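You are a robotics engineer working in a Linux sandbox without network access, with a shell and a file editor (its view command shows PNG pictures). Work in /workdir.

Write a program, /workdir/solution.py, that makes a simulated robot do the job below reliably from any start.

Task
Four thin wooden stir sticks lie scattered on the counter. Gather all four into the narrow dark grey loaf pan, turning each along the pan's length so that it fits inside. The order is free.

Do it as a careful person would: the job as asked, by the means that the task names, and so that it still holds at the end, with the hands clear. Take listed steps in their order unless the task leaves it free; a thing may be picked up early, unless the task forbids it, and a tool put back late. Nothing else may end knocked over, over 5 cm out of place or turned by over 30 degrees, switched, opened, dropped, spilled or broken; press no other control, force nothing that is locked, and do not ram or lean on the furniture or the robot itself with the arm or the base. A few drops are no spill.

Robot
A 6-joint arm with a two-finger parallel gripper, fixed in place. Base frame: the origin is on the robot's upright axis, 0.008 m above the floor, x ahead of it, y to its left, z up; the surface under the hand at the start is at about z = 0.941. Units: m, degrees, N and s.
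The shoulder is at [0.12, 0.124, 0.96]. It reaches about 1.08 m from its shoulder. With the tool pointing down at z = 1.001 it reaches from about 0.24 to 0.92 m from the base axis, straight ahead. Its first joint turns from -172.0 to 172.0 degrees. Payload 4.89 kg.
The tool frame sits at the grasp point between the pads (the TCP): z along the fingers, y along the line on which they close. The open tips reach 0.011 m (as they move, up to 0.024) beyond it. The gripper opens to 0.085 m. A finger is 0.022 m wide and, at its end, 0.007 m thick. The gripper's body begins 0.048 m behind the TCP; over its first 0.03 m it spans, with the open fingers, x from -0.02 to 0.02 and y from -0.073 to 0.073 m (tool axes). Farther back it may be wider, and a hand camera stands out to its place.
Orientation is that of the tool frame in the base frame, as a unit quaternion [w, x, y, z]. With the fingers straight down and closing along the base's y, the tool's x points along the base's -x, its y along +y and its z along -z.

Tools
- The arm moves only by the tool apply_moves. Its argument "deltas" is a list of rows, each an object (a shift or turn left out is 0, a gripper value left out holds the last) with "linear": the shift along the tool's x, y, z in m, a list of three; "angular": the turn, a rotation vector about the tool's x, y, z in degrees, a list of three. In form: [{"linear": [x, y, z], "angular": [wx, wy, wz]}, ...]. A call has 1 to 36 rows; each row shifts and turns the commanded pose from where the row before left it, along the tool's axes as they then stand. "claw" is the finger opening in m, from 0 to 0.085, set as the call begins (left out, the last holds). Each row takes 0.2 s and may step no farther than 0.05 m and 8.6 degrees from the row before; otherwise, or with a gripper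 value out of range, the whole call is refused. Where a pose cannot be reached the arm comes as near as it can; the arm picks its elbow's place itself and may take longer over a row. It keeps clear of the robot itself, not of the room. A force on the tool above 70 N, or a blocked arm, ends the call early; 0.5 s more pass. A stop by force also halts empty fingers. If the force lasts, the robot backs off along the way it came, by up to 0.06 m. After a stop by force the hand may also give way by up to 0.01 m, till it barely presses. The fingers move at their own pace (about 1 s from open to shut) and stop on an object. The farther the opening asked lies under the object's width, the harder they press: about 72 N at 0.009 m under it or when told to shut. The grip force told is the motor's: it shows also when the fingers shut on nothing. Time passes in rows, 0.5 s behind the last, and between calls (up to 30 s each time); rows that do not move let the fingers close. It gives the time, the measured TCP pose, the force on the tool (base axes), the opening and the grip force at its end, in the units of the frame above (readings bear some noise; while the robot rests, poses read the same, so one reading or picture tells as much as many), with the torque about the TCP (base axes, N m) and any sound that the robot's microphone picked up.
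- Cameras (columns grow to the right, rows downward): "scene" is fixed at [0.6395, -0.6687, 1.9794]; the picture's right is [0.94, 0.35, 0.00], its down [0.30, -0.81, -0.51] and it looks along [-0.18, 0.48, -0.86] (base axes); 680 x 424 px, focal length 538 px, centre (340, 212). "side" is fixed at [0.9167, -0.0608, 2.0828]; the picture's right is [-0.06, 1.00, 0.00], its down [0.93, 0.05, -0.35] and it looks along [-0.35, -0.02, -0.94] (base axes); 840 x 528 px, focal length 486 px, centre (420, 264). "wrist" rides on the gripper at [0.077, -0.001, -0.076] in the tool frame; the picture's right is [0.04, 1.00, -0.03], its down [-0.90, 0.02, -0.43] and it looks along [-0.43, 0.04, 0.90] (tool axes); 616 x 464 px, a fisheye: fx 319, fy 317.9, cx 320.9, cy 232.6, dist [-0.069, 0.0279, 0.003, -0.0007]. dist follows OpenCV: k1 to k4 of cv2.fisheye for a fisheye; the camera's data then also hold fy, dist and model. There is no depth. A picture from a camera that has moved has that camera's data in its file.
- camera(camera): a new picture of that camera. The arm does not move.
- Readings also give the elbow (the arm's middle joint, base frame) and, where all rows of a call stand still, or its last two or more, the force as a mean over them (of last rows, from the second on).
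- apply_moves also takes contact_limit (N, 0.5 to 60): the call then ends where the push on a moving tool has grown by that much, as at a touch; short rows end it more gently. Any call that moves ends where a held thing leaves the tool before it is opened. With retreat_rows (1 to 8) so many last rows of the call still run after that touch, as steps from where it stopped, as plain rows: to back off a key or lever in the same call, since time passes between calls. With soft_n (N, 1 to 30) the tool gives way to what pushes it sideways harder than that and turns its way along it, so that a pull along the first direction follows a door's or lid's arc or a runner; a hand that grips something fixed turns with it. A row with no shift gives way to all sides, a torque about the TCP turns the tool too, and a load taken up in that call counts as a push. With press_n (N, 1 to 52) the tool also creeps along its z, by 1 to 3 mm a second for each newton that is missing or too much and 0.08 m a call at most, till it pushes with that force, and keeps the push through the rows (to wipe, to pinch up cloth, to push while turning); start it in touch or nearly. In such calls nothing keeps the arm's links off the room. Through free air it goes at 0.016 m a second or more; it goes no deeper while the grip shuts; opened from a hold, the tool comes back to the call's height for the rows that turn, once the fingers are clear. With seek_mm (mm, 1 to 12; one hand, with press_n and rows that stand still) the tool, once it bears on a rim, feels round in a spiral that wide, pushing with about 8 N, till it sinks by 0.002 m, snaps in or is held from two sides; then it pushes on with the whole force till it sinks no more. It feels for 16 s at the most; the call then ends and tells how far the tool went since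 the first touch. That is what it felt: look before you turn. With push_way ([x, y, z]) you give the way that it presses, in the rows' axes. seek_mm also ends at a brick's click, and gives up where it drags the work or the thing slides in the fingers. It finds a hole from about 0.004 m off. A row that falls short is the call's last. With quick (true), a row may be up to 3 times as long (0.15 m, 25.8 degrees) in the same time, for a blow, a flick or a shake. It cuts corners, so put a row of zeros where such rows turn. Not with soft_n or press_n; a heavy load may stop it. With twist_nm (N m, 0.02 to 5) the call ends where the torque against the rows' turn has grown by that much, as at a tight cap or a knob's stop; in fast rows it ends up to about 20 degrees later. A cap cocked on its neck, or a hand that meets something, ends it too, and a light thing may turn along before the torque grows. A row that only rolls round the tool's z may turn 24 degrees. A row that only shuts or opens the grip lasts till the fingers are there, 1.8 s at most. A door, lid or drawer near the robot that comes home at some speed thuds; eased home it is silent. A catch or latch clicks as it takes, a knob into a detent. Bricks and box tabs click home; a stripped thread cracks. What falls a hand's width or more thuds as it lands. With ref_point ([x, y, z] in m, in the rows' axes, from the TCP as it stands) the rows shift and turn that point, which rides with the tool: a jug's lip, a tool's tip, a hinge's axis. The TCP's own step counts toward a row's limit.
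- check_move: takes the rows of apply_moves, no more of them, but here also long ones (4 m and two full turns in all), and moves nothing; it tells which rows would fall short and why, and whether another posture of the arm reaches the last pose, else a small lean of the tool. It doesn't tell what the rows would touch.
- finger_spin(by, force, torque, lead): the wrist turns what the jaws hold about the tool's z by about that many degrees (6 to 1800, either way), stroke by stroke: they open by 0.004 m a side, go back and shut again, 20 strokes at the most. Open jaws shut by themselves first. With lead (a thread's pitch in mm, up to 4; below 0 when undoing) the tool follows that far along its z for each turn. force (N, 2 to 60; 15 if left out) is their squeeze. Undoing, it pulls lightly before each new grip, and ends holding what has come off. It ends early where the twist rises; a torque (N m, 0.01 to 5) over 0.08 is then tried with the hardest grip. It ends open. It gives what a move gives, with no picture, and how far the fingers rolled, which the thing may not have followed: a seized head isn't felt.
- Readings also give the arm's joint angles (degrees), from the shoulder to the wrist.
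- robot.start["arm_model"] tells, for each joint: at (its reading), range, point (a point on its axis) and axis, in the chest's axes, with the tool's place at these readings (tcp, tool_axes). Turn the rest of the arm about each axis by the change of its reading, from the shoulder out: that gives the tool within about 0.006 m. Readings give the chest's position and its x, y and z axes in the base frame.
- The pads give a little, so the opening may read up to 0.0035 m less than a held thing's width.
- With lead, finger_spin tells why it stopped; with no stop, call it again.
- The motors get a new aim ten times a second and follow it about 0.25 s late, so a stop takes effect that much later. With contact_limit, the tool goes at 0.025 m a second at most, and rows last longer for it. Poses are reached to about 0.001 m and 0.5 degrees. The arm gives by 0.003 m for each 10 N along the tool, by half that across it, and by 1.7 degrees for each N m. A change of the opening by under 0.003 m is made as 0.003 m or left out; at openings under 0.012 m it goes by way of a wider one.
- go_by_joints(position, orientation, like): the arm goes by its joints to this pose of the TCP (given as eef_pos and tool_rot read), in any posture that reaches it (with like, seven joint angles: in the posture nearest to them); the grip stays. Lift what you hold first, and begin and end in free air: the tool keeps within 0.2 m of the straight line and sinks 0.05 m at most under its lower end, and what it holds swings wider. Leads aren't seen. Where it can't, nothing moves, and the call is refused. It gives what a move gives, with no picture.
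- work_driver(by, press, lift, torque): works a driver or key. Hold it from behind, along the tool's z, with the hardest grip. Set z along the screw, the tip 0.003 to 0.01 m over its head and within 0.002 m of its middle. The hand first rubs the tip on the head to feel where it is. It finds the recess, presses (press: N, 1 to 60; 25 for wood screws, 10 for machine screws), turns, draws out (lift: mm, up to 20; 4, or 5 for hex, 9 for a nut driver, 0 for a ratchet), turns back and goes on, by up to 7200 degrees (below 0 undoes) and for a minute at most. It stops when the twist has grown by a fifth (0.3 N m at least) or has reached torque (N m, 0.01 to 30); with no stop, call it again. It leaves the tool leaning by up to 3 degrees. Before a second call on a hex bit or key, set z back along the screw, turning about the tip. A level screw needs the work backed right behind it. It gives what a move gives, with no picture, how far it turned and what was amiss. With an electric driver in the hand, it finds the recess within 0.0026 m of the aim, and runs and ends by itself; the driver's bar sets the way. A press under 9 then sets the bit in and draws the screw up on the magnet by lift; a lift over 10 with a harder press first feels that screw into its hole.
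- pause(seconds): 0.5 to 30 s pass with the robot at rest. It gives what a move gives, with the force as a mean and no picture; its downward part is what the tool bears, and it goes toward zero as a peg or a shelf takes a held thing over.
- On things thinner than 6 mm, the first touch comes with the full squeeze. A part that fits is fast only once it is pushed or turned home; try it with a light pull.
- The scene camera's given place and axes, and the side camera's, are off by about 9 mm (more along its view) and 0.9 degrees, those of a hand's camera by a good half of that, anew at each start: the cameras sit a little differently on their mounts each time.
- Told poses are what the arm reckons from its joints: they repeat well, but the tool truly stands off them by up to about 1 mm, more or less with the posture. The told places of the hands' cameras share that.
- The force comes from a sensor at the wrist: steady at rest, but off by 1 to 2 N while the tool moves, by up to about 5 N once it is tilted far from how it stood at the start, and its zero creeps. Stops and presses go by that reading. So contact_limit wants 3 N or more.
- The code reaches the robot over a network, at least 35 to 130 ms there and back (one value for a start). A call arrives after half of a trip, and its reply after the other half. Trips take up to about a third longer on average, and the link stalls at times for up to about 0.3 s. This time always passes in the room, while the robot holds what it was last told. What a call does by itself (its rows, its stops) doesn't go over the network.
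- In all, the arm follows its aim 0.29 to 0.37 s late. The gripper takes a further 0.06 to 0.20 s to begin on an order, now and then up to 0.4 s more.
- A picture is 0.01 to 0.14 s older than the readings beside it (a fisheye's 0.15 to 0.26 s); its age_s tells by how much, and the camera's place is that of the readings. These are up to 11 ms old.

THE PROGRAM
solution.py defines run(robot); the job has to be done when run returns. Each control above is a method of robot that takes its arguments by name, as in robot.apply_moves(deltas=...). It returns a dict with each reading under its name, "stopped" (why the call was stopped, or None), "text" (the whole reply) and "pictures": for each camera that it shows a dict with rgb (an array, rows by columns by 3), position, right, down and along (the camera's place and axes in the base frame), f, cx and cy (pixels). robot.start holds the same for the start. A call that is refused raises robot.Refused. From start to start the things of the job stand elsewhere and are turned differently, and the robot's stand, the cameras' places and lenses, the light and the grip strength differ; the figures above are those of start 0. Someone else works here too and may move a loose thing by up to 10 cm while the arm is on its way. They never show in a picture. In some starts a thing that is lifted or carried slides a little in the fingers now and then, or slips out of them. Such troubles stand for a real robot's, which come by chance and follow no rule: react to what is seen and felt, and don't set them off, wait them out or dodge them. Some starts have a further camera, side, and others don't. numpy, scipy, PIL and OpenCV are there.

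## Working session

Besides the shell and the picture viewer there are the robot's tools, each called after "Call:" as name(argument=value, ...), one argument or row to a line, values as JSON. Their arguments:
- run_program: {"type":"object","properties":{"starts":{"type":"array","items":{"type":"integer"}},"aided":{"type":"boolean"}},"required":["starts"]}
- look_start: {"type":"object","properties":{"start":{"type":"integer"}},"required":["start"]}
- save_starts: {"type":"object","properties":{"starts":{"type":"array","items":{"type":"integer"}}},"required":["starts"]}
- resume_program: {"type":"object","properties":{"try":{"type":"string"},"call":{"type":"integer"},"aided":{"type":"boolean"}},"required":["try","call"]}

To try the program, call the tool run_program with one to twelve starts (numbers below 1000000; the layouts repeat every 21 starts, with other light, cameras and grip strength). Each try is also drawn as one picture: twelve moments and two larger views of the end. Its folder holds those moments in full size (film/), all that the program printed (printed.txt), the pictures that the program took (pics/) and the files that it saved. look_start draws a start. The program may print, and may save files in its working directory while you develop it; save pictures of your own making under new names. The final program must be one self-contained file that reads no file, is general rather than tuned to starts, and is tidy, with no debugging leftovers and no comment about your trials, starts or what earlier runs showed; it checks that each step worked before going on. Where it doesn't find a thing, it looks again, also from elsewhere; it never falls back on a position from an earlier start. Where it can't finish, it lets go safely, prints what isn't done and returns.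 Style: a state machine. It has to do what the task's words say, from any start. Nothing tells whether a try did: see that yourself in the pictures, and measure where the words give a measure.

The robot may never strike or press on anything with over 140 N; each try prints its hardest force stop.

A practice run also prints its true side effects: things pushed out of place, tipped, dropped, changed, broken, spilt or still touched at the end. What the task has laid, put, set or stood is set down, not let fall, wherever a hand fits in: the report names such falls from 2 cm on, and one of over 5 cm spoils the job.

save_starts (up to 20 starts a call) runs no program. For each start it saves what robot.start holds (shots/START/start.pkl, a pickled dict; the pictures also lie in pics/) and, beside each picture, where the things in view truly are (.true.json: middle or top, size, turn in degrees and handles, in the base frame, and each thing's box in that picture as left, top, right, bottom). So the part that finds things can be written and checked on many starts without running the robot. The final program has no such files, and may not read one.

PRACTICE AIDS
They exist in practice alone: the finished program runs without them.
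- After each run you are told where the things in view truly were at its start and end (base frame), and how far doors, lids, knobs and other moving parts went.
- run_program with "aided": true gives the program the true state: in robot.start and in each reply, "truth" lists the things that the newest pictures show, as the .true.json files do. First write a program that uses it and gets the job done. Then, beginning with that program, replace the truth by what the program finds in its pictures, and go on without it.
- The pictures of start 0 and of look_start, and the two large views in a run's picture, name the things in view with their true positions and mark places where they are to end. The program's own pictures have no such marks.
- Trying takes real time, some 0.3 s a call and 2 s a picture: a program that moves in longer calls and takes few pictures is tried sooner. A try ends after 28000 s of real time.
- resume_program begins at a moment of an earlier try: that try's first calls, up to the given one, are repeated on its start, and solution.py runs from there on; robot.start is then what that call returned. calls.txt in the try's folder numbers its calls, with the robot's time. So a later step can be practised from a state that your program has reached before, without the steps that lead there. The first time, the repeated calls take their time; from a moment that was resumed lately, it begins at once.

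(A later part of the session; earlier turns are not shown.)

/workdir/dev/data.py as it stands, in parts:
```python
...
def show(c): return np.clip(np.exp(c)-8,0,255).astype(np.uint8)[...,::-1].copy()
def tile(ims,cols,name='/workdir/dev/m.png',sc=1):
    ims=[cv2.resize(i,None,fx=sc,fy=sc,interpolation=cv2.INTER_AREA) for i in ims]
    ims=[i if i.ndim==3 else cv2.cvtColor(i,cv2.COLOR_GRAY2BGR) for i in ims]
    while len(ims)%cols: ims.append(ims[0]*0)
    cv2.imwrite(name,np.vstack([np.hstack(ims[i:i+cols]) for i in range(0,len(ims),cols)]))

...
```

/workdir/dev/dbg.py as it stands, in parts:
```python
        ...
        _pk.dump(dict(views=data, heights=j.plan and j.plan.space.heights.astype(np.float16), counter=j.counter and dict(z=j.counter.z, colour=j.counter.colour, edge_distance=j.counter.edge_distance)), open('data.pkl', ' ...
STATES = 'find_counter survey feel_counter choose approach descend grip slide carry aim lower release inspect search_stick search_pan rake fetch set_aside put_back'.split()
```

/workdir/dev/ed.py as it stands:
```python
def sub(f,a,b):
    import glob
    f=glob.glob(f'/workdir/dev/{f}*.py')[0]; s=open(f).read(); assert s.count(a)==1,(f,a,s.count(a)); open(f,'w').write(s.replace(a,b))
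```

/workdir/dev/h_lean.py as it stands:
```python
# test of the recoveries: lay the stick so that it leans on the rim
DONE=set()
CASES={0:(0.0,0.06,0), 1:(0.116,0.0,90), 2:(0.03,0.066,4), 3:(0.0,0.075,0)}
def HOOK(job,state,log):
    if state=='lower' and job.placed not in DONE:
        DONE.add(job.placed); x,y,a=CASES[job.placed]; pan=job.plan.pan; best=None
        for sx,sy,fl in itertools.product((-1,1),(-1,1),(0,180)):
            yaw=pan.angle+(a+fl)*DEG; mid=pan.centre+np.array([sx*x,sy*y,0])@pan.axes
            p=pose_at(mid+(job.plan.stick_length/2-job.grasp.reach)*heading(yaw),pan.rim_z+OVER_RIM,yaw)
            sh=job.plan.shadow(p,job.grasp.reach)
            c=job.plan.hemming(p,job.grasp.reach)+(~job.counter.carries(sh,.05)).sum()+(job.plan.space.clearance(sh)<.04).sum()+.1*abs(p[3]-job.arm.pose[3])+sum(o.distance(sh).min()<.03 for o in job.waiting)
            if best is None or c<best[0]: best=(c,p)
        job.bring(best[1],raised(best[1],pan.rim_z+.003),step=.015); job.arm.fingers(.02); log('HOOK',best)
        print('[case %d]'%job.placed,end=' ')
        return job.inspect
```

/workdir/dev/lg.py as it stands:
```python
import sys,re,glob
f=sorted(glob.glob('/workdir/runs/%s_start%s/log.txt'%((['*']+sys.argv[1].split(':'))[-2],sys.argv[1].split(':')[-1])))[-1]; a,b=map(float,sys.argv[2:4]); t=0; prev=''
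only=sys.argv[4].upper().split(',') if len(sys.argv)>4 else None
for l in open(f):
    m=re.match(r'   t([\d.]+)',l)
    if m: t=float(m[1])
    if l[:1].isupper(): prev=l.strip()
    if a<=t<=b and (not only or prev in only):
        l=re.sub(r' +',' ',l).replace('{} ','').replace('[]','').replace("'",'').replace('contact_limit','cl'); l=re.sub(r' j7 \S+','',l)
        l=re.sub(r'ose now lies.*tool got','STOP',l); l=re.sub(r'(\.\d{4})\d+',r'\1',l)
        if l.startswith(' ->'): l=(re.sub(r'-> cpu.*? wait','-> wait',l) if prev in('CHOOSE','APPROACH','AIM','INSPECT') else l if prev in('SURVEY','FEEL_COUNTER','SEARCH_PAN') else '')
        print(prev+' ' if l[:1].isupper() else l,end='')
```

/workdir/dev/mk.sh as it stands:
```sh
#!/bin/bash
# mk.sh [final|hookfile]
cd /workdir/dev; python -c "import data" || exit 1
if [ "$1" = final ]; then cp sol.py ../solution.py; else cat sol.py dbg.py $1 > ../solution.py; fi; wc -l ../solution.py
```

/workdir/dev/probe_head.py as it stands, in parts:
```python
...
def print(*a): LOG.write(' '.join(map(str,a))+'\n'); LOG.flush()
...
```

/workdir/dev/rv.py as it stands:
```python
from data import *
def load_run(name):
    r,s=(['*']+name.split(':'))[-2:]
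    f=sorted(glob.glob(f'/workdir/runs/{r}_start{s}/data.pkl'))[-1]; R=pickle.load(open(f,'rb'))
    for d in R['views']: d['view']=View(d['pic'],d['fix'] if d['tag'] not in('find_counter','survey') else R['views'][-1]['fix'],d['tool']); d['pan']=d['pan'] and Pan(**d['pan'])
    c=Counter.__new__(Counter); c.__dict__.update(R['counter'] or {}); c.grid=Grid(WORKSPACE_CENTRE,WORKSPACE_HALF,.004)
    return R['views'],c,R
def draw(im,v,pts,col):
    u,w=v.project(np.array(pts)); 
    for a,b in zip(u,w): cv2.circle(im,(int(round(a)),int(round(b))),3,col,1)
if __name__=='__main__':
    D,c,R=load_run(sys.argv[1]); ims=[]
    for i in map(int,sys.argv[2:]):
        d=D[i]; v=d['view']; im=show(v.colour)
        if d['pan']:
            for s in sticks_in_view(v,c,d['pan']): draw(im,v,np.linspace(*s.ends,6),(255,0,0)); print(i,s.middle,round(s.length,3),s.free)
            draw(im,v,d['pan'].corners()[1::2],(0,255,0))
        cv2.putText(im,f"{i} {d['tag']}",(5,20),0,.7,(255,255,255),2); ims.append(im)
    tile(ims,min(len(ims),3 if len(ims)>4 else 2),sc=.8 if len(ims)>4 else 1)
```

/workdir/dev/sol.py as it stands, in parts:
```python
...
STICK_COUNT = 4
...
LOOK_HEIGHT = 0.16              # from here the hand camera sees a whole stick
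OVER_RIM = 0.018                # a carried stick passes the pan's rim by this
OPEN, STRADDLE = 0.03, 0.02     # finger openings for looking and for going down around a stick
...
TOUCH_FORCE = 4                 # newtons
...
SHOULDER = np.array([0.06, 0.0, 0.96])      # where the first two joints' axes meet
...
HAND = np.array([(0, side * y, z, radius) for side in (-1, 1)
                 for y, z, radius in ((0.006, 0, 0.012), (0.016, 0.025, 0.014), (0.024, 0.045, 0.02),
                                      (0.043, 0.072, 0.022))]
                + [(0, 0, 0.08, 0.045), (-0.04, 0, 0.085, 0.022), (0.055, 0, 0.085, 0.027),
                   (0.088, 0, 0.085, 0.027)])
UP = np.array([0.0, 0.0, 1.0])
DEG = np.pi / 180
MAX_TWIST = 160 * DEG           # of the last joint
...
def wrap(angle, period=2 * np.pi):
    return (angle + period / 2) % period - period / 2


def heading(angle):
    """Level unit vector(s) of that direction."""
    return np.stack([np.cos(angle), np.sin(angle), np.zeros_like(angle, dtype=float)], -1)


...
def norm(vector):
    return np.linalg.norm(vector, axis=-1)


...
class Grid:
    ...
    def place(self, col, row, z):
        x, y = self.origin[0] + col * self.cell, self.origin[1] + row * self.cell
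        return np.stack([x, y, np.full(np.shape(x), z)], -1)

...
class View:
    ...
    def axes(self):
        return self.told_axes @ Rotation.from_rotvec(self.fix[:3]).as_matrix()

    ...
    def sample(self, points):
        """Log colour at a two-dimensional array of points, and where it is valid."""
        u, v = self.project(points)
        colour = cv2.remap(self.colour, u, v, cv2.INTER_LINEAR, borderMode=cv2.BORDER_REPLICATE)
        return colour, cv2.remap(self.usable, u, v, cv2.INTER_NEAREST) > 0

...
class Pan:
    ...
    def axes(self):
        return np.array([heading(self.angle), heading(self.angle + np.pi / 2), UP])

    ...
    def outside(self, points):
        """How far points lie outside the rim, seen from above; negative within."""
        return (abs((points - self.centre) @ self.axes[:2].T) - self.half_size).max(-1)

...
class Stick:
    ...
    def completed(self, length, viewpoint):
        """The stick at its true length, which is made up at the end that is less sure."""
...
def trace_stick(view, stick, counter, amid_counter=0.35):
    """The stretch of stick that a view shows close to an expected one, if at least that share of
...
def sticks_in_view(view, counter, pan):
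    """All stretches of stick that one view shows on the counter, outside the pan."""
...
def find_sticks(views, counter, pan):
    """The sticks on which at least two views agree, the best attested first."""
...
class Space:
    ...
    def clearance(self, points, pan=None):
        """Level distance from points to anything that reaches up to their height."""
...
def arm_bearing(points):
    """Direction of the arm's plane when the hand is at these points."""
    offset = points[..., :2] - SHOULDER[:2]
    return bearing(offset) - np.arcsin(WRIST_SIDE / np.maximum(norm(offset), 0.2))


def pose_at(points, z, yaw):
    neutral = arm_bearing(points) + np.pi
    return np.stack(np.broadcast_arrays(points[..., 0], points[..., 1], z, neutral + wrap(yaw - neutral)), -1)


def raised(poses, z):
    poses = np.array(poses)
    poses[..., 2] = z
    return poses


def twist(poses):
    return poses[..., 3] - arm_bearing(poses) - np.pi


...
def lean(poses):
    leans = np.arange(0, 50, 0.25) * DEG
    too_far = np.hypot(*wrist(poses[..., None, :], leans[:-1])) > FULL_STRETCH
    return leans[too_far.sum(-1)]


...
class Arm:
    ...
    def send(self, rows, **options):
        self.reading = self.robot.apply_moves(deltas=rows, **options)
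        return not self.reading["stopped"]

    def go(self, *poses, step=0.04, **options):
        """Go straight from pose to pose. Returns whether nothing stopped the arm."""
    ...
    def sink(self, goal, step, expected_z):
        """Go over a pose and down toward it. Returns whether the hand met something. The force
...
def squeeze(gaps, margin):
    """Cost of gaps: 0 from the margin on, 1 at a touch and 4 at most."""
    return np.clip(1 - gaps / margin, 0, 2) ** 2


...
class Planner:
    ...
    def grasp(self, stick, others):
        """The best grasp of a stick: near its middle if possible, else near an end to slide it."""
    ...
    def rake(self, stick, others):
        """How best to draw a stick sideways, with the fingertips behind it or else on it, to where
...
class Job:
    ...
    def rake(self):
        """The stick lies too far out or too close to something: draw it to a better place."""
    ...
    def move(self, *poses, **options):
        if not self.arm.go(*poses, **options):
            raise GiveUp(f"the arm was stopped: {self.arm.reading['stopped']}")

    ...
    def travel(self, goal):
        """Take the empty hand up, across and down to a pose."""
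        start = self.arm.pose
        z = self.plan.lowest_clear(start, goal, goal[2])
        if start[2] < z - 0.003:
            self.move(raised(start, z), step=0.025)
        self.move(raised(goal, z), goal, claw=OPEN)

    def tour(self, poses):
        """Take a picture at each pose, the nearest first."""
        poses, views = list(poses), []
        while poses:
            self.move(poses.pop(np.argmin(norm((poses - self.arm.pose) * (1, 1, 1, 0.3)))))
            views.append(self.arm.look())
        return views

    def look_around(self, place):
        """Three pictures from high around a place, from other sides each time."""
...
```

```bash
cd /workdir/dev && for s in 44 53; do grep -v '^   t' ../runs/019_start$s/log.txt | tr '\n' ' ' | sed 's/ \([A-Z_]\{4,\}\)/\n\1/g' | grep -E 'INSPECT|SEARCH|SURVEY|HOOK|RAKE' | sed -E 's/ +/ /g; s/cpu.*wait/wait/; s/grasp.*cost//; s/pic //g' | cut -c1-150; echo; done
```

```text
SURVEY 3 4 5 6 7 8 9 10 -> wait 4 placed 0 wood 0
HOOK (np.float64(0.09440190911729679), array([ 0.4799, -0.1784, 0.9381, 0.7428])) -> wait 3 placed 0 stick [ 0.4742 -0.184 0.8556] [ True True]  0.00 
INSPECT 13 -> wait 3 placed 0 stick [ 0.4742 -0.184 0.8556] [ True True]  0.00 wood 0
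SEARCH_STICK 14 15 16 -> wait 3 placed 0 wood 0
INSPECT 19 -> wait 2 placed 1 wood 642
HOOK (np.float64(3.0621312759646466), array([ 0.3417, -0.2115, 0.9381, 2.3109])) -> wait 1 placed 1 stick [ 0.3476 -0.2183 0.8556] [ True True]  0.01 
INSPECT 22 -> wait 1 placed 1 stick [ 0.3476 -0.2183 0.8556] [ True True]  0.01 wood 736
SEARCH_STICK 23 24 25 -> wait 2 placed 1 stick [ 0.3549 -0.2113 0.8576] [False True]  0.01 wood 736
INSPECT 28 -> wait 1 placed 2 wood 1455
HOOK (np.float64(0.10480210064238019), array([ 0.4469, -0.2189, 0.9381, 3.9511])) -> wait 0 placed 2 stick [ 0.4563 -0.2096 0.8556] [ True True]  0.09
INSPECT 32 -> wait 0 placed 2 stick [ 0.4563 -0.2096 0.8556] [ True True]  0.09 wood 1464
SEARCH_STICK 33 34 35 -> wait 0 placed 2 wood 1464
SURVEY 36 37 38 39 40 41 42 43 -> wait 1 placed 2 wood 1464
RAKE -> wait 0 placed 2 stick [ 0.4559 -0.2098 0.8576] [ True True]  3.24 wood 1464
SEARCH_STICK 45 46 47 -> wait 1 placed 2 stick [ 0.489 -0.2424 0.8576] [ True True]  3.24 wood 1464
INSPECT 50 -> wait 0 placed 3 wood 1741
SURVEY 51 52 53 54 55 56 57 58 -> wait 0 placed 3 wood 1741
SURVEY 59 60 61 62 63 64 65 66 -> wait 0 placed 3 wood 1741
SURVEY 67 68 69 70 71 72 73 74 -> wait 0 placed 3 wood 1741 

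SURVEY 3 4 5 6 7 8 9 10 -> wait 4 placed 0 wood 0
HOOK (np.float64(0.09611269788682422), array([ 0.545 , -0.0557, 1.0219, 3.4662])) -> wait 3 placed 0 stick [ 0.5514 -0.0539 0.932 ] [ True True]  0.00
INSPECT 13 -> wait 3 placed 0 stick [ 0.5514 -0.0539 0.932 ] [ True True]  0.00 wood 0
SEARCH_STICK 14 15 16 -> wait 3 placed 0 wood 0
INSPECT 19 -> wait 2 placed 1 wood 918
SEARCH_STICK 22 23 24 -> wait 2 placed 1 stick [0.7319 0.1924 0.934 ] [ True True]  0.01 wood 918
HOOK (np.float64(1.0610070635801905), array([0.6438, 0.0314, 1.0219, 5.0331])) -> wait 1 placed 1 stick [0.6408 0.0406 0.932 ] [ True True]  0.01 wood
INSPECT 27 -> wait 1 placed 1 stick [0.6408 0.0406 0.932 ] [ True True]  0.01 wood 952
SEARCH_STICK 28 29 30 -> wait 1 placed 1 wood 952
INSPECT 33 -> wait 0 placed 2 wood 1739
SURVEY 34 35 36 37 38 39 40 41 42 -> wait 1 placed 2 wood 1739
HOOK (np.float64(0.11014831699080192), array([ 0.5241, -0.0653, 1.0212, 3.6002])) -> wait 0 placed 2 stick [ 0.5297 -0.0623 0.932 ] [ True True]  0.08
INSPECT 46 -> wait 0 placed 2 stick [ 0.5297 -0.0623 0.932 ] [ True True]  0.08 wood 1782
SEARCH_STICK 47 48 49 -> wait 0 placed 2 wood 1782
SURVEY 50 51 52 53 54 55 56 57 -> wait 0 placed 2 wood 1782
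SURVEY 58 59 60 61 62 63 64 65 66 -> wait 1 placed 2 wood 1782
SEARCH_PAN 69 70 71 -> wait 0 placed 2 stick [ 0.5508 -0.1133 0.932 ] [ True True]  18.64 wood 1782
SEARCH_PAN 72 73 74 -> wait 0 placed 2 stick [ 0.5508 -0.1133 0.932 ] [ True True]  18.64 wood 1782
SEARCH_PAN 75 76 77 -> wait 0 placed 2 stick [ 0.5508 -0.1133 0.932 ] [ True True]  18.64 wood 1782
INSPECT 78 -> wait 0 placed 2 stick [ 0.5508 -0.1133 0.932 ] [ True True]  18.64 wood 1798
SEARCH_STICK 79 80 81 -> wait 0 placed 2 wood 1798
SURVEY 82 83 84 85 86 87 88 89 -> wait 0 placed 2 wood 1798 
```

```bash
cd /workdir/dev && cat > t_w2.py <<'E'
from rv import *
ims=[]
for a in sys.argv[1:]:
  name,ii=a.rsplit(':',1); D,c,R=load_run(name)
  for i in ii.split(','):
    d=D[int(i)]; v=d['view']; p=d['pan']
    x,y=np.meshgrid(np.arange(-.18,.18,.001),np.arange(-.13,.13,.001))
    pts=p.centre+np.stack([x,y,0*x],-1)@p.axes
    col,val=v.sample(pts); im=show(col); im[~val]=0
    for s in sticks_in_view(v,c,p):
        for e in (s.ends-p.centre)@p.axes.T: cv2.circle(im,(int(e[0]*1000+180),int(e[1]*1000+130)),4,(0,255,0),1)
    cv2.putText(im,f"{name}:{i}",(5,15),0,.5,(255,255,255),1); ims.append(im)
tile(ims,4)
E
python t_w2.py 019:44:13,14,15,16,32,33,34,35 019:53:13,14,15,16,27,28,29,30
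```

```text
(no output)
```

View /workdir/dev/m.png

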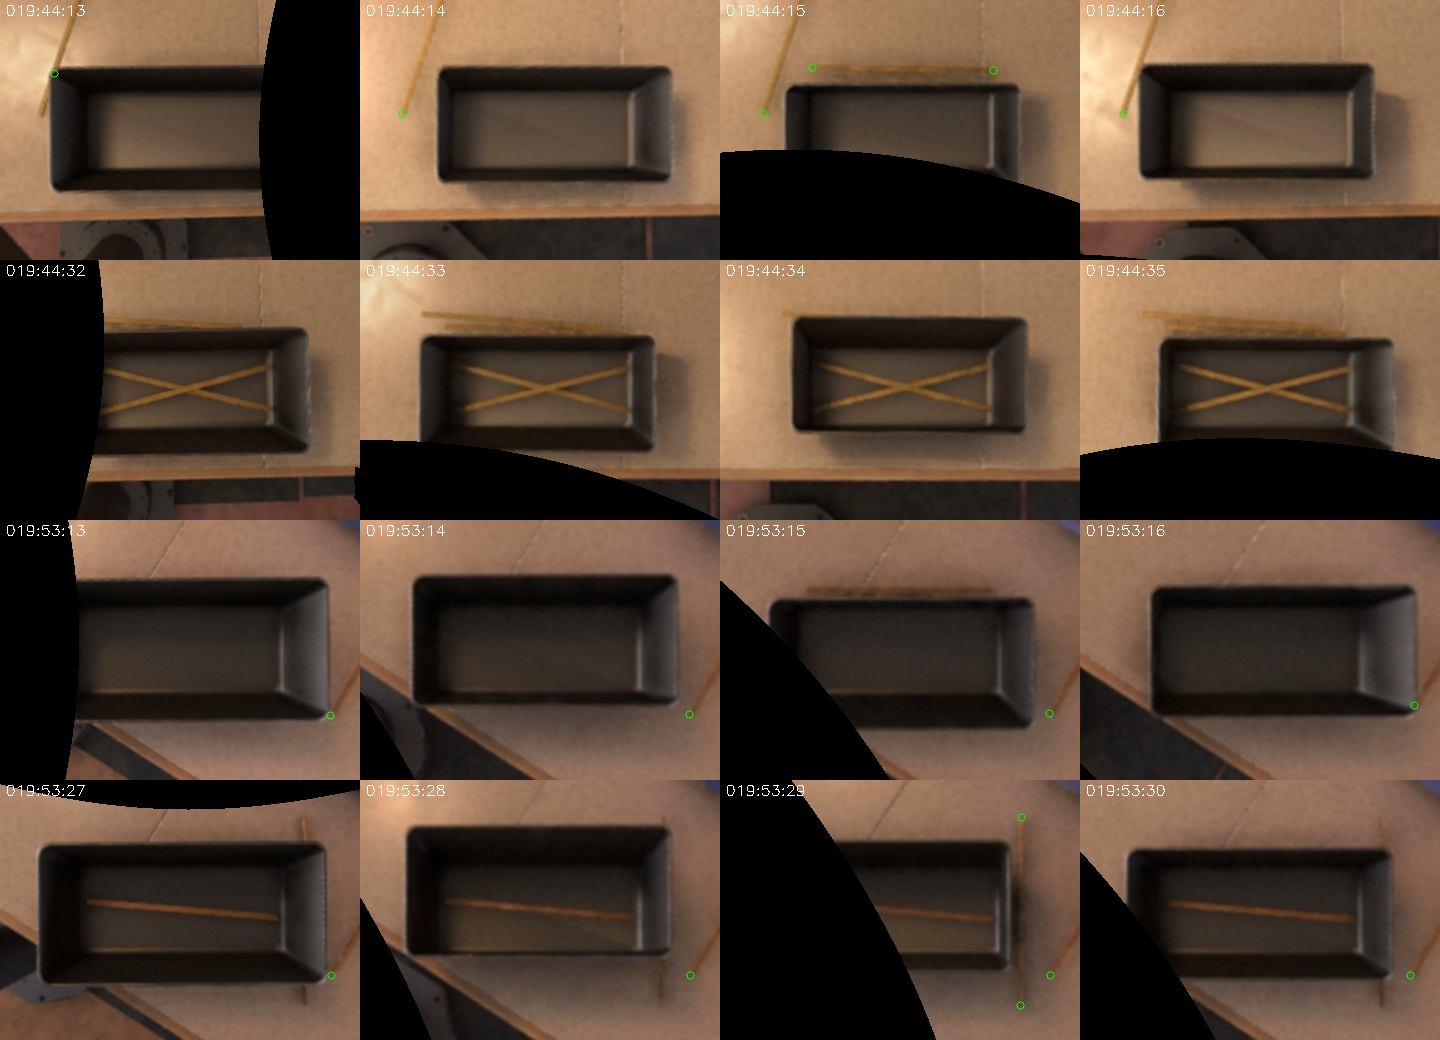

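```bash
cd /workdir/dev && cat > e3.py <<'E'
from ed import sub
sub('p7','''    def crowding(self, poses):
        middles, radii = body(poses)
        near_things = squeeze(self.space.clearance(middles, self.pan) - radii, 0.025).sum(-1)
        on_pan = ((self.pan.outside(middles) < radii) & (middles[..., 2] < self.pan.rim_z)).any(-1)
        near_base = squeeze(norm(poses[..., :2] - SHOULDER[:2]) - 0.25, 0.03)
        return near_things + 3 * on_pan + near_base + 100 * (abs(twist(poses)) > MAX_TWIST)
''','''    def nearness(self, poses, pan=None):
        """Cost of the arm's nearness to things, and to the pan if that is given."""
        middles, radii = body(poses)
        return squeeze(self.space.clearance(middles, pan) - radii, 0.025).sum(-1)

    def overlap(self, poses):
        """How far the pan is in the way of the hand."""
        middles = hand(poses)
        return ((HAND[:, 3] - self.pan.outside(middles)) * (middles[..., 2] < self.pan.rim_z)).max(-1, initial=0)

    def crowding(self, poses):
        near_base = squeeze(norm(poses[..., :2] - SHOULDER[:2]) - 0.25, 0.03)
        return (self.nearness(poses, self.pan) + 30 * np.minimum(self.overlap(poses) / 0.005, 1)
                + near_base + 100 * (abs(twist(poses)) > MAX_TWIST))
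''')
sub('p6','''def body(poses):
    """Hand and arm as upright cylinders: the middles of their undersides, and their radii."""
    tip, yaw = poses[..., None, :3], poses[..., None, 3]
    hand = tip + HAND[:, :1] * heading(yaw) + HAND[:, 1:2] * heading(yaw + np.pi / 2) + HAND[:, 2:3] * UP
''','''def hand(poses):
    tip, yaw = poses[..., None, :3], poses[..., None, 3]
    return tip + HAND[:, :1] * heading(yaw) + HAND[:, 1:2] * heading(yaw + np.pi / 2) + HAND[:, 2:3] * UP


def body(poses):
    """Hand and arm as upright cylinders: the middles of their undersides, and their radii."""
''')
sub('p6','np.concatenate([hand, arm], -2)','np.concatenate([hand(poses), arm], -2)')
sub('p7','''        middles, radii = body(poses)
        return 4 * squeeze(self.space.clearance(middles) - radii, 0.025).sum(-1) + lean(poses) / DEG
''','''        return 4 * self.nearness(poses) + lean(poses) / DEG
''')
sub('p7','''        costs += (self.crowding(poses) + self.crowding(goals) + (behind.ravel() <= 0) * (0.5 + lean(poses) / DEG)
''','''        costs += (self.nearness(poses) + 200 * self.overlap(poses) + self.crowding(goals)
                  + (behind.ravel() <= 0) * (0.5 + lean(poses) / DEG)
''')
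sub('p7','''    def slide(self, pose''','''    def worth_raking(self, stick, others):
        return self.grasp(stick, others).cost > 3 + self.rake(stick, others)[0].cost

    def slide(self, pose''')
sub('p8','''        if self.grasp.cost > 3 + self.plan.rake(stick, self.waiting)[0].cost:
''','''        if self.plan.worth_raking(stick, self.waiting):
''')
sub('p8','''        return self.approach if self.visits["feel_counter"] else self.feel_counter
''','''        if not self.visits["feel_counter"]:
            return self.feel_counter
        return self.rake if self.plan.worth_raking(self.stick, self.waiting) else self.approach
''')
sub('p8','''        if not self.waiting:
            return self.survey
''','''        if not self.waiting:
            return self.search_by_pan
''')
sub('p8','''        self.travel(raised(self.grasp.pose, self.counter.z + LOOK_HEIGHT))
        if not self.touch_down(0.007):
            return self.inspect
        start = self.arm.pose
        self.arm.send([{"linear": [0, 0, 0.0007]}])
        self.arm.go(raised(goal, start[2] - 0.0007 - 0.011 * lean(start)), step=0.005, contact_limit=15)
        return self.search_stick
''','''        z = self.counter.z
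        self.travel(raised(goal, z + LOOK_HEIGHT))
        if self.come_down(raised(goal, z + 0.01)):
            self.arm.go(raised(self.grasp.pose, z + 0.01), step=0.004, contact_limit=2 * TOUCH_FORCE)
            self.arm.sink(raised(self.arm.pose, z - 0.006), 0.001, z + 0.001)
            pressed = self.arm.pose - (0, 0, 0.0007, 0)
            self.arm.go(pressed, raised(goal, pressed[2] - 0.011 * lean(pressed)), step=0.005, contact_limit=15)
        return self.inspect
''')
sub('p8','''    def touch_down(self, doubt):
        """Lower the fingers around the stick. Returns whether they met its support in due place."""
        pose = self.grasp.pose
        self.move(raised(pose, self.arm.pose[2]), raised(pose, self.plan.pan.rim_z + OVER_RIM), step=0.02,
                  claw=STRADDLE)
        top, bottom = raised(pose, pose[2] + doubt), raised(pose, pose[2] - doubt)
        return not self.arm.sink(top, 0.005, bottom[2]) and self.arm.sink(bottom, 0.001, bottom[2] + 0.007)
''','''    def come_down(self, pose):
        """Lower the empty hand to a pose. Returns whether nothing was in the way."""
        self.move(raised(pose, self.arm.pose[2]), raised(pose, self.plan.pan.rim_z + OVER_RIM), step=0.02,
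                  claw=STRADDLE)
        return not self.arm.sink(pose, 0.005, self.counter.z)

    def touch_down(self, doubt):
        """Lower the fingers around the stick. Returns whether they met its support in due place."""
        top, bottom = (self.grasp.pose + (0, 0, shift, 0) for shift in (doubt, -doubt))
        return self.come_down(top) and self.arm.sink(bottom, 0.001, bottom[2] + 0.007)
''')
sub('p8','''    def search_pan(self):
''','''    def search_by_pan(self):
        """A stick that lies against the pan shows only from that side."""
        pan = self.plan.pan
        views = self.look_around(pan.centre, count=8, radius=0.13, max_twist=150 * DEG)
        self.waiting = [stick.completed(self.plan.stick_length, pan.centre)
                        for stick in find_sticks(views, self.counter, pan)[:STICK_COUNT - self.placed]]
        return self.choose if self.waiting else self.survey

    def search_pan(self):
''')
sub('p8','''    def look_around(self, place):
        """Three pictures from high around a place, from other sides each time."""
''','''    def look_around(self, place, count=3, radius=0.08, max_twist=0.0):
        """Pictures from high around a place, from other sides each time."""
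''')
sub('p8','''        points = place + 0.08 * heading(self.visits.total() + np.array([0, 120, 240]) * DEG)
        outward = (points - SHOULDER) * (1, 1, 0)
''','''        directions = self.visits.total() + 2 * np.pi * np.arange(count) / count
        outward = (place + radius * heading(directions) - SHOULDER) * (1, 1, 0)
''')
sub('p8','''        return self.tour(pose_at(points, z, arm_bearing(points) + np.pi))
''','''        untwisted = arm_bearing(points) + np.pi
        twists = np.clip(wrap(directions - untwisted), -max_twist, max_twist)
        return self.tour(pose_at(points, z, untwisted + twists))
''')
sub('p4','''            stick = trace_stick(view, guess, counter)
''','''            stick = trace_stick(view, guess, counter, amid_counter=0.35 * (pan.outside(guess.middle) > 0.015))
''')
sub('p4','amid_counter=0.35):','amid_counter):')
E
python e3.py; ./mk.sh h_lean.py; cat t_st.py
```

```text
1413 ../solution.py
from data import *
def true(t):
    c=np.array(t['centre']); d=heading(np.radians(t['yaw']+90))*max(t['size'])/2; return Stick(np.array([c-d,c+d]),np.ones(2,bool))
def desc(s,T):
    m=[t for t in T if t.overlaps(s)]
    if not m: return 'FALSE(%.2f,%.2f L%.2f)'%(*s.middle[:2],s.length)
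    t=m[0]; e=(abs(t.along(s.ends))-t.length/2)*1e3
    if abs(e).max()<3.5 and abs(t.beside(s.middle))<.0025: return 'ok'
    return '[%.0f%s %.0f%s|%.0f]'%(e[0],'' if s.free[0] else '?',e[1],'' if s.free[1] else '?',1e3*t.beside(s.middle))
if __name__=='__main__':
  for s in (list(map(int,sys.argv[2:])) or RUNS):
    D,z=load(s); C,V=counter_of(s,D,z); P=find_pan(V,C)
    T=[true(t) for d in D if d['tag'] in('s','survey') for t in things(d,'stir stick')]
    if sys.argv[1]=='survey':
        t0=time.time(); S=find_sticks(V,C,P); print(s,'%.1fs'%(time.time()-t0),*[desc(x,T) for x in S])
    elif sys.argv[1]=='each':
        for v in V: print(s,*[desc(x,T) for x in sticks_in_view(v,C,P)])
    else:
        o=[]
        for d in D:
            if d['tag']==sys.argv[1] and d['cam']=='wrist':
                T=[true(t) for t in things(d,'stir stick')]; S=sorted(sticks_in_view(d['view'],C,P),key=lambda x:norm(x.middle[:2]-d['view'].tool[0][:2]))
                o.append(' '.join([desc(x,T) for x in S[:1]]+[desc(x,T) for x in S[1:] if 'FALSE' in desc(x,T)]) or 'NONE')
        print(s,' ; '.join(o))
```

```bash
cd /workdir/dev && cat > t_fs.py <<'E'
from rv import *
from multiprocessing import Pool
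def one(f):
    r,s=f.split('/')[-2].split('_start'); name=r+':'+s
    D,c,R=load_run(name); P=next(d['pan'] for d in D if d['pan']); V=[d['view'] for d in D if d['pan'] is None]
    S=find_sticks(V,c,P); near=0
    for i,d in enumerate(D):
        if d['tag'] in('find_counter','survey','search_stick','search_pan','search_by_pan'):
            p=d['pan'] or P
            near+=sum(p.outside(x.middle)<.02 for x in sticks_in_view(d['view'],c,p))
    return f"{name} n{len(S)} near{near}"
if __name__=='__main__':
    print(*Pool(4).map(one,sorted(glob.glob('/workdir/runs/%s_*/data.pkl'%sys.argv[1]))),sep='; ')
E
python t_fs.py '01[5-9]'
```

```text
015:43 n4 near0; 015:45 n4 near0; 015:46 n4 near0; 015:48 n4 near0; 015:49 n4 near0; 015:50 n4 near0; 015:51 n4 near0; 015:55 n4 near0; 016:44 n4 near0; 016:52 n4 near0; 016:53 n4 near0; 016:55 n4 near0; 016:57 n4 near0; 016:58 n4 near0; 016:60 n4 near0; 016:61 n4 near0; 016:62 n4 near0; 017:53 n4 near0; 017:62 n4 near0; 018:53 n4 near0; 018:62 n4 near0; 019:44 n4 near24; 019:53 n4 near22
```

Call:
run_program(
  starts=[53,44],
)

```text
start 53: the program ran to its end; ended at 721 s after 366 calls; force stops 0; side effects: none; picture: runs/020_start53/film.png
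truly, at the start (base frame, m): stir stick middle [0.78, 0.223, 0.933], turned -10.0 degrees; loaf pan middle [0.532, 0.004, 0.967], turned 108.0 degrees; stir stick middle [0.406, -0.289, 0.933], turned 70.0 degrees; stir stick middle [0.278, -0.488, 0.933], turned 33.0 degrees; stir stick middle [0.727, 0.052, 0.933], turned 49.0 degrees; tin lid middle [0.791, -0.113, 0.988], turned -28.0 degrees
truly, at the end (base frame, m): stir stick middle [0.527, 0.02, 0.943], turned 111.0 degrees; loaf pan middle [0.529, 0.019, 0.967], turned 109.0 degrees; stir stick middle [0.531, 0.017, 0.937], turned 114.0 degrees; stir stick middle [0.528, 0.018, 0.947], turned -71.0 degrees; stir stick middle [0.531, 0.018, 0.94], turned 103.0 degrees; tin lid middle [0.791, -0.113, 0.988], turned -28.0 degrees; cookie tin middle [0.791, -0.113, 0.962], turned -28.0 degrees; butter dish cover middle [0.872, 0.078, 0.981], turned -22.0 degrees; butter middle [0.872, 0.078, 0.952], turned -22.0 degrees; butter dish middle [0.872, 0.078, 0.938], turned -22.0 degrees; pepper shaker middle [0.926, 0.199, 0.988], turned -39.0 degrees; pudding box middle [0.982, -0.082, 0.998], turned 136.0 degrees; jar lid middle [1.034, 0.079, 1.166], turned -39.0 degrees
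truly, parts that move: right white cupboard door turns from 0 (shut) to 92 (open) degrees: 0 at the start, 0 to 0 on the way, 0 at the end
[case 0] [case 1] [case 2] [case 3] All four sticks lie in the pan.
INIT PICK carry aim lower inspect search_stick OK PICK carry aim lower inspect search_stick OK choose PICK PICK carry aim lower inspect search_stick choose rake inspect search_stick choose rake inspect search_stick OK choose rake inspect search_pan inspect search_stick choose choose rake inspect search_stick PICK carry aim lower inspect search_stick choose survey choose rake inspect search_stick OK choose

start 44: the program ran to its end; ended at 1497 s after 742 calls; force stops 0; side effects: none; picture: runs/020_start44/film.png
truly, at the start (base frame, m): stir stick middle [0.806, 0.094, 0.857], turned 8.0 degrees; loaf pan middle [0.432, -0.139, 0.888], turned -48.0 degrees; stir stick middle [0.419, -0.289, 0.857], turned 61.0 degrees; stir stick middle [0.277, -0.449, 0.857], turned 17.0 degrees; stir stick middle [0.734, -0.022, 0.857], turned 17.0 degrees; tomato middle [0.479, -0.542, 0.882], turned -49.0 degrees; napkin middle [0.574, -0.413, 0.86], its own corners [[0.462, -0.455, 0.859], [0.588, -0.53, 0.859], [0.681, -0.373, 0.865], [0.557, -0.299, 0.863]], 100% lying open; serving platter middle [0.524, -0.487, 0.871], turned -35.0 degrees; tomato middle [0.417, -0.584, 0.88], turned -47.0 degrees; tomato middle [0.47, -0.605, 0.882], turned -49.0 degrees
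truly, at the end (base frame, m): stir stick middle [0.42, -0.095, 0.863], turned 104.0 degrees; loaf pan middle [0.42, -0.095, 0.888], turned -63.0 degrees; stir stick middle [0.419, -0.095, 0.866], turned 131.0 degrees; stir stick middle [0.42, -0.095, 0.868], turned -76.0 degrees; stir stick middle [0.423, -0.103, 0.86], turned -46.0 degrees; tin lid middle [0.751, -0.216, 0.911], turned -94.0 degrees; cookie tin middle [0.751, -0.216, 0.886], turned -94.0 degrees; napkin middle [0.575, -0.413, 0.86], its own corners [[0.463, -0.455, 0.859], [0.589, -0.53, 0.859], [0.682, -0.373, 0.865], [0.557, -0.299, 0.863]], 100% lying open; butter dish cover middle [0.867, -0.053, 0.9], turned -24.0 degrees; butter middle [0.867, -0.053, 0.874], turned -24.0 degrees
truly, parts that move: right white cupboard door turns from 0 (shut) to 92 (open) degrees: 0 at the start, 0 to 0 on the way, 0 at the end; fourth oak door turns from 0 (shut) to 105 (open) degrees: 0 at the start, 0 to 0 on the way, 0 at the end
[case 0] [case 1] [case 2] [case 3] All four sticks lie in the pan.
INIT PICK carry aim lower inspect search_stick OK PICK carry aim lower inspect search_stick choose rake inspect search_stick PICK choose approach descend grip approach approach descend grip approach descend grip approach approach descend grip approach approach descend grip approach approach descend grip approach descend grip approach descend grip approach descend grip approach descend grip approach descend grip approach descend grip approach descend grip approach descend grip approach descend grip approach descend grip approach descend grip approach descend grip approach descend grip approach descend grip approach descend grip approach descend grip approach descend grip approach descend grip approach descend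 grip approach descend grip approach descend grip approach descend grip approach descend grip approach descend grip approach descend grip approach descend grip approach descend grip approach descend grip approach descend grip approach descend grip approach descend grip approach approach approach descend grip approach approach descend grip slide carry aim put_back search_pan inspect search_stick OK choose approach search_stick PICK carry aim lower inspect search_stick choose approach search_stick choose approach search_stick choose rake inspect search_stick OK choose choose rake inspect search_stick PICK carry aim lower inspect search_stick choose rake inspect search_stick OK choose
```

```bash
cd /workdir/dev && sed -i "s/ rake fetch/ rake search_by_pan fetch/" dbg.py; python lg.py 020:44 195 300 | cut -c1-200 | grep -v " 1\.20" | head -75
```

```text
 t197.3 n14 {cl: 8} [ 0.3979 -0.2843 0.8657 1.0661] F [0.2, -0.2, 0.0] w 0.0199 0.1 
 t199.5 n20 {cl: 4} [ 0.398 -0.2843 0.8624 1.0589] F [0.8, 0.2, 0.0] w 0.0199 0.0 STOP 
 t201.6 n16 {cl: 4} [ 0.3982 -0.2845 0.8582 1.0678] F [0.6, 0.3, 0.6] w 0.0199 0.0 STOP 
 t203.0 n12 {cl: 4} [ 0.3978 -0.2848 0.8584 1.0678] F [0.5, 0.6, -0.1] w 0.0199 0.0 STOP 
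 t206.0 n12 {cl: 15} [ 0.3758 -0.3233 0.8574 1.0589] F [0.2, 1.0, -0.1] w 0.0199 0.0 
INSPECT  t208.9 n11 [ 0.375 -0.3231 1.0755 1.0589] F [0.6, 0.8, -0.5] w 0.0199 0.0 
 t210.9 n7 {claw: 0.03} [ 0.4018 -0.1931 1.0765 1.0589] F [0.6, -0.1, 0.0] w 0.03 0.2 
 pic 26
 -> wait 1 placed 1 stick [ 0.4186 -0.2887 0.8575] [ True False] grasp [ 0.3982 -0.2842 0.8555 1.0621] reach 0.0000 cost 0.70 wood 640
 pic 27
 pic 28
 pic 29
CHOOSE  -> wait 3 placed 1 stick [ 0.4055 -0.3116 0.8575] [ True False] grasp [ 0.3485 -0.2857 0.8555 2.7159] reach 0.0279 cost 2.91 wood 640
APPROACH  t222.7 n10 {claw: 0.03} [ 0.3478 -0.286 1.016 2.7123] F [0.5, 0.1, 0.9] w 0.03 0.0 
 pic 30
 -> wait 3 placed 1 stick [ 0.4061 -0.3115 0.8575] [ True False] grasp [ 0.3451 -0.2836 0.8555 2.7138] reach 0.0234 cost 2.93 wood 640
DESCEND  t224.8 n7 {claw: 0.02} [ 0.3448 -0.2837 0.9385 2.7205] F [0.2, -0.3, 0.7] w 0.0199 0.1 
 t229.2 n19 {cl: 4} [ 0.3454 -0.2833 0.8617 2.7123] F [0.0, -0.1, 0.2] w 0.0199 0.0 
 t231.9 n16 {cl: 4} [ 0.3456 -0.2836 0.8554 2.7123] F [0.3, 0.2, 0.4] w 0.0199 0.1 STOP 
GRIP  t233.3 n1 {claw: 0.0091} [ 0.3456 -0.2841 0.8555 2.7103] F [0.0, -0.6, 3.2] w 0.0101 0.1 
 t234.9 n1 {claw: 0.0041} [ 0.3457 -0.2841 0.8554 2.7103] F [0.5, 0.2, 2.7] w 0.0057 47.5 
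SLIDE  t236.2 n3 [ 0.3445 -0.2831 0.8571 2.7123] F [-1.0, 1.0, -1.9] w 0.0057 47.8 
 t238.6 n9 [ 0.2782 -0.2661 0.8581 2.7123] F [1.0, 0.8, -0.1] w 0.0057 46.8 
 t240.0 n1 {claw: 0.02} [ 0.2783 -0.2664 0.856 2.7123] F [0.3, 0.1, 0.2] w 0.0199 0.1 
CHOOSE  -> wait 3 placed 1 stick [ 0.3392 -0.294 0.8555] [ True False] grasp [ 0.3311 -0.2903 0.8555 2.7123] reach 0.0816 cost 0.00 wood 640
APPROACH  t242.4 n9 [ 0.2778 -0.2664 1.0157 2.7123] F [0.3, 0.4, -0.5] w 0.0199 0.0 
 t244.1 n5 {claw: 0.03} [ 0.3314 -0.2907 1.0155 2.7103] F [0.0, 0.1, 0.5] w 0.03 0.1 
 pic 31
 -> wait 3 placed 1 stick [ 0.34 -0.2935 0.8555] [ True True] grasp [ 0.3319 -0.2897 0.8555 2.7081] reach 0.0816 cost 0.00 wood 640
DESCEND  t246.4 n7 {claw: 0.02} [ 0.332 -0.2899 0.9381 2.7123] F [0.7, 0.4, 0.2] w 0.0199 0.1 
 t250.8 n19 {cl: 4} [ 0.3314 -0.2891 0.862 2.704 ] F [0.4, 0.3, 0.7] w 0.0199 0.1 
 t252.1 n16 {cl: 4} [ 0.3314 -0.2889 0.8615 2.704 ] F [1.2, 0.6, 0.2] w 0.0199 0.1 STOP 
GRIP  t253.5 n1 {claw: 0.0091} [ 0.3321 -0.2898 0.8605 2.706 ] F [0.8, 0.6, 0.0] w 0.0097 0.1 
 t254.6 n1 {claw: 0.0041} [ 0.3321 -0.2898 0.8606 2.706 ] F [0.7, 0.2, -0.2] w 0.0036 0.2 
 t256.0 n1 {claw: 0.0013} [ 0.3321 -0.2898 0.8606 2.706 ] F [1.1, 0.3, -0.3] w 0.0 40.6 
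 t257.4 n1 {claw: 0.02} [ 0.3321 -0.29 0.8633 2.706 ] F [0.2, -0.3, -0.2] w 0.0199 0.0 
APPROACH  t259.8 n9 [ 0.331 -0.2897 1.0157 2.704 ] F [0.7, 0.3, -0.5] w 0.0199 0.0 
 t261.3 n4 {claw: 0.03} [ 0.3319 -0.2899 1.0156 2.704 ] F [0.0, 0.4, -0.4] w 0.03 0.0 
 pic 32
 -> wait 3 placed 1 stick [ 0.3384 -0.2934 0.8555] [ True True] grasp [ 0.33 -0.2903 0.8555 2.7921] reach 0.0816 cost 0.00 wood 640
APPROACH  t262.8 n4 {claw: 0.03} [ 0.3298 -0.2907 1.0148 2.7978] F [0.5, 0.5, 0.0] w 0.03 0.1 
 pic 33
 -> wait 3 placed 1 stick [ 0.3384 -0.2934 0.8555] [ True True] grasp [ 0.33 -0.2903 0.8555 2.7923] reach 0.0816 cost 0.00 wood 640
DESCEND  t264.9 n7 {claw: 0.02} [ 0.3302 -0.2904 0.9384 2.7978] F [0.5, 0.6, 0.5] w 0.0199 0.0 
 t269.3 n19 {cl: 4} [ 0.3308 -0.2899 0.8623 2.7896] F [0.3, 0.2, 0.1] w 0.0199 0.0 
 t271.2 n16 {cl: 4} [ 0.3295 -0.2897 0.859 2.7896] F [0.0, 0.2, 1.2] w 0.0199 0.1 STOP 
 t272.7 n13 {cl: 4} [ 0.3303 -0.2912 0.8592 2.7896] F [0.4, 0.5, 1.5] w 0.0199 0.1 STOP 
GRIP  t274.1 n1 {claw: 0.0091} [ 0.3303 -0.2916 0.8591 2.7896] F [0.4, -0.2, 3.1] w 0.0101 0.1 
 t275.1 n1 {claw: 0.0041} [ 0.3305 -0.2906 0.8591 2.7896] F [0.4, -0.3, 2.9] w 0.004 0.0 
 t276.4 n1 {claw: 0.0013} [ 0.3305 -0.2905 0.8592 2.7899] F [-0.2, 0.4, 3.7] w 0.0 39.7 
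 t277.8 n1 {claw: 0.02} [ 0.3305 -0.2905 0.8604 2.7896] F [-0.1, 0.9, 0.4] w 0.0199 0.0 
APPROACH  t280.2 n9 [ 0.3308 -0.2906 1.0164 2.7896] F [0.5, 0.8, -0.4] w 0.0199 0.0 
 t281.7 n4 {claw: 0.03} [ 0.33 -0.2902 1.0154 2.7998] F [0.2, 0.6, 0.3] w 0.03 0.1 
 pic 34
 -> wait 3 placed 1 stick [ 0.3291 -0.2869 0.8555] [ True True] grasp [ 0.3165 -0.2821 0.8555 2.777 ] reach 0.0771 cost 0.01 wood 640
DESCEND  t283.8 n7 {claw: 0.02} [ 0.3171 -0.2818 0.9383 2.7735] F [-0.1, 0.2, 0.4] w 0.0199 0.0 
 t288.2 n19 {cl: 4} [ 0.3162 -0.2821 0.8611 2.7715] F [-0.4, 0.7, 0.1] w 0.0199 0.0 
 t289.8 n15 {cl: 4} [ 0.3163 -0.2821 0.8596 2.7817] F [0.0, 0.3, 0.6] w 0.0199 0.1 STOP 
GRIP  t291.2 n1 {claw: 0.0091} [ 0.3164 -0.2823 0.8595 2.7817] F [-0.1, 0.2, 2.6] w 0.0101 0.1 
 t292.2 n1 {claw: 0.0041} [ 0.3164 -0.2823 0.8594 2.7817] F [0.0, 0.3, 2.9] w 0.004 0.0 
 t293.3 n1 {claw: 0.0013} [ 0.3163 -0.2824 0.8596 2.7817] F [-0.2, 0.2, 3.7] w 0.0 39.8 
 t294.8 n1 {claw: 0.02} [ 0.3163 -0.2826 0.8617 2.7817] F [0.3, 0.2, -0.4] w 0.0199 0.2 
APPROACH  t297.2 n9 [ 0.3164 -0.282 1.0157 2.7817] F [0.0, 0.1, -0.2] w 0.0199 0.2 
 t298.6 n4 {claw: 0.03} [ 0.3164 -0.282 1.0157 2.7817] F [0.3, 0.1, 0.3] w 0.03 0.0 
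 pic 35
 -> wait 3 placed 1 stick [ 0.3419 -0.2857 0.8555] [ True True] grasp [ 0.3174 -0.2747 0.8555 2.7189] reach 0.0637 cost 0.03 wood 640
APPROACH 
```

```bash
cd /workdir/dev && python rv.py 020:44 30 31 32 35 45 60
```

```text
30 [ 0.4041 -0.3105  0.8575] 0.178 [ True False]
30 [ 0.3489 -0.2355  0.8575] 0.193 [False  True]
31 [ 0.3392 -0.2932  0.8575] 0.18 [ True  True]
31 [ 0.3087 -0.2127  0.8575] 0.184 [ True  True]
32 [ 0.303  -0.2783  0.8575] 0.148 [ True  True]
32 [ 0.2761 -0.2672  0.8575] 0.133 [False  True]
35 [ 0.3411 -0.2855  0.8575] 0.181 [ True  True]
35 [ 0.2669 -0.2657  0.8575] 0.146 [False  True]
45 [ 0.3203 -0.2682  0.8575] 0.234 [False  True]
60 [ 0.3052 -0.2484  0.8575] 0.237 [False  True]
```

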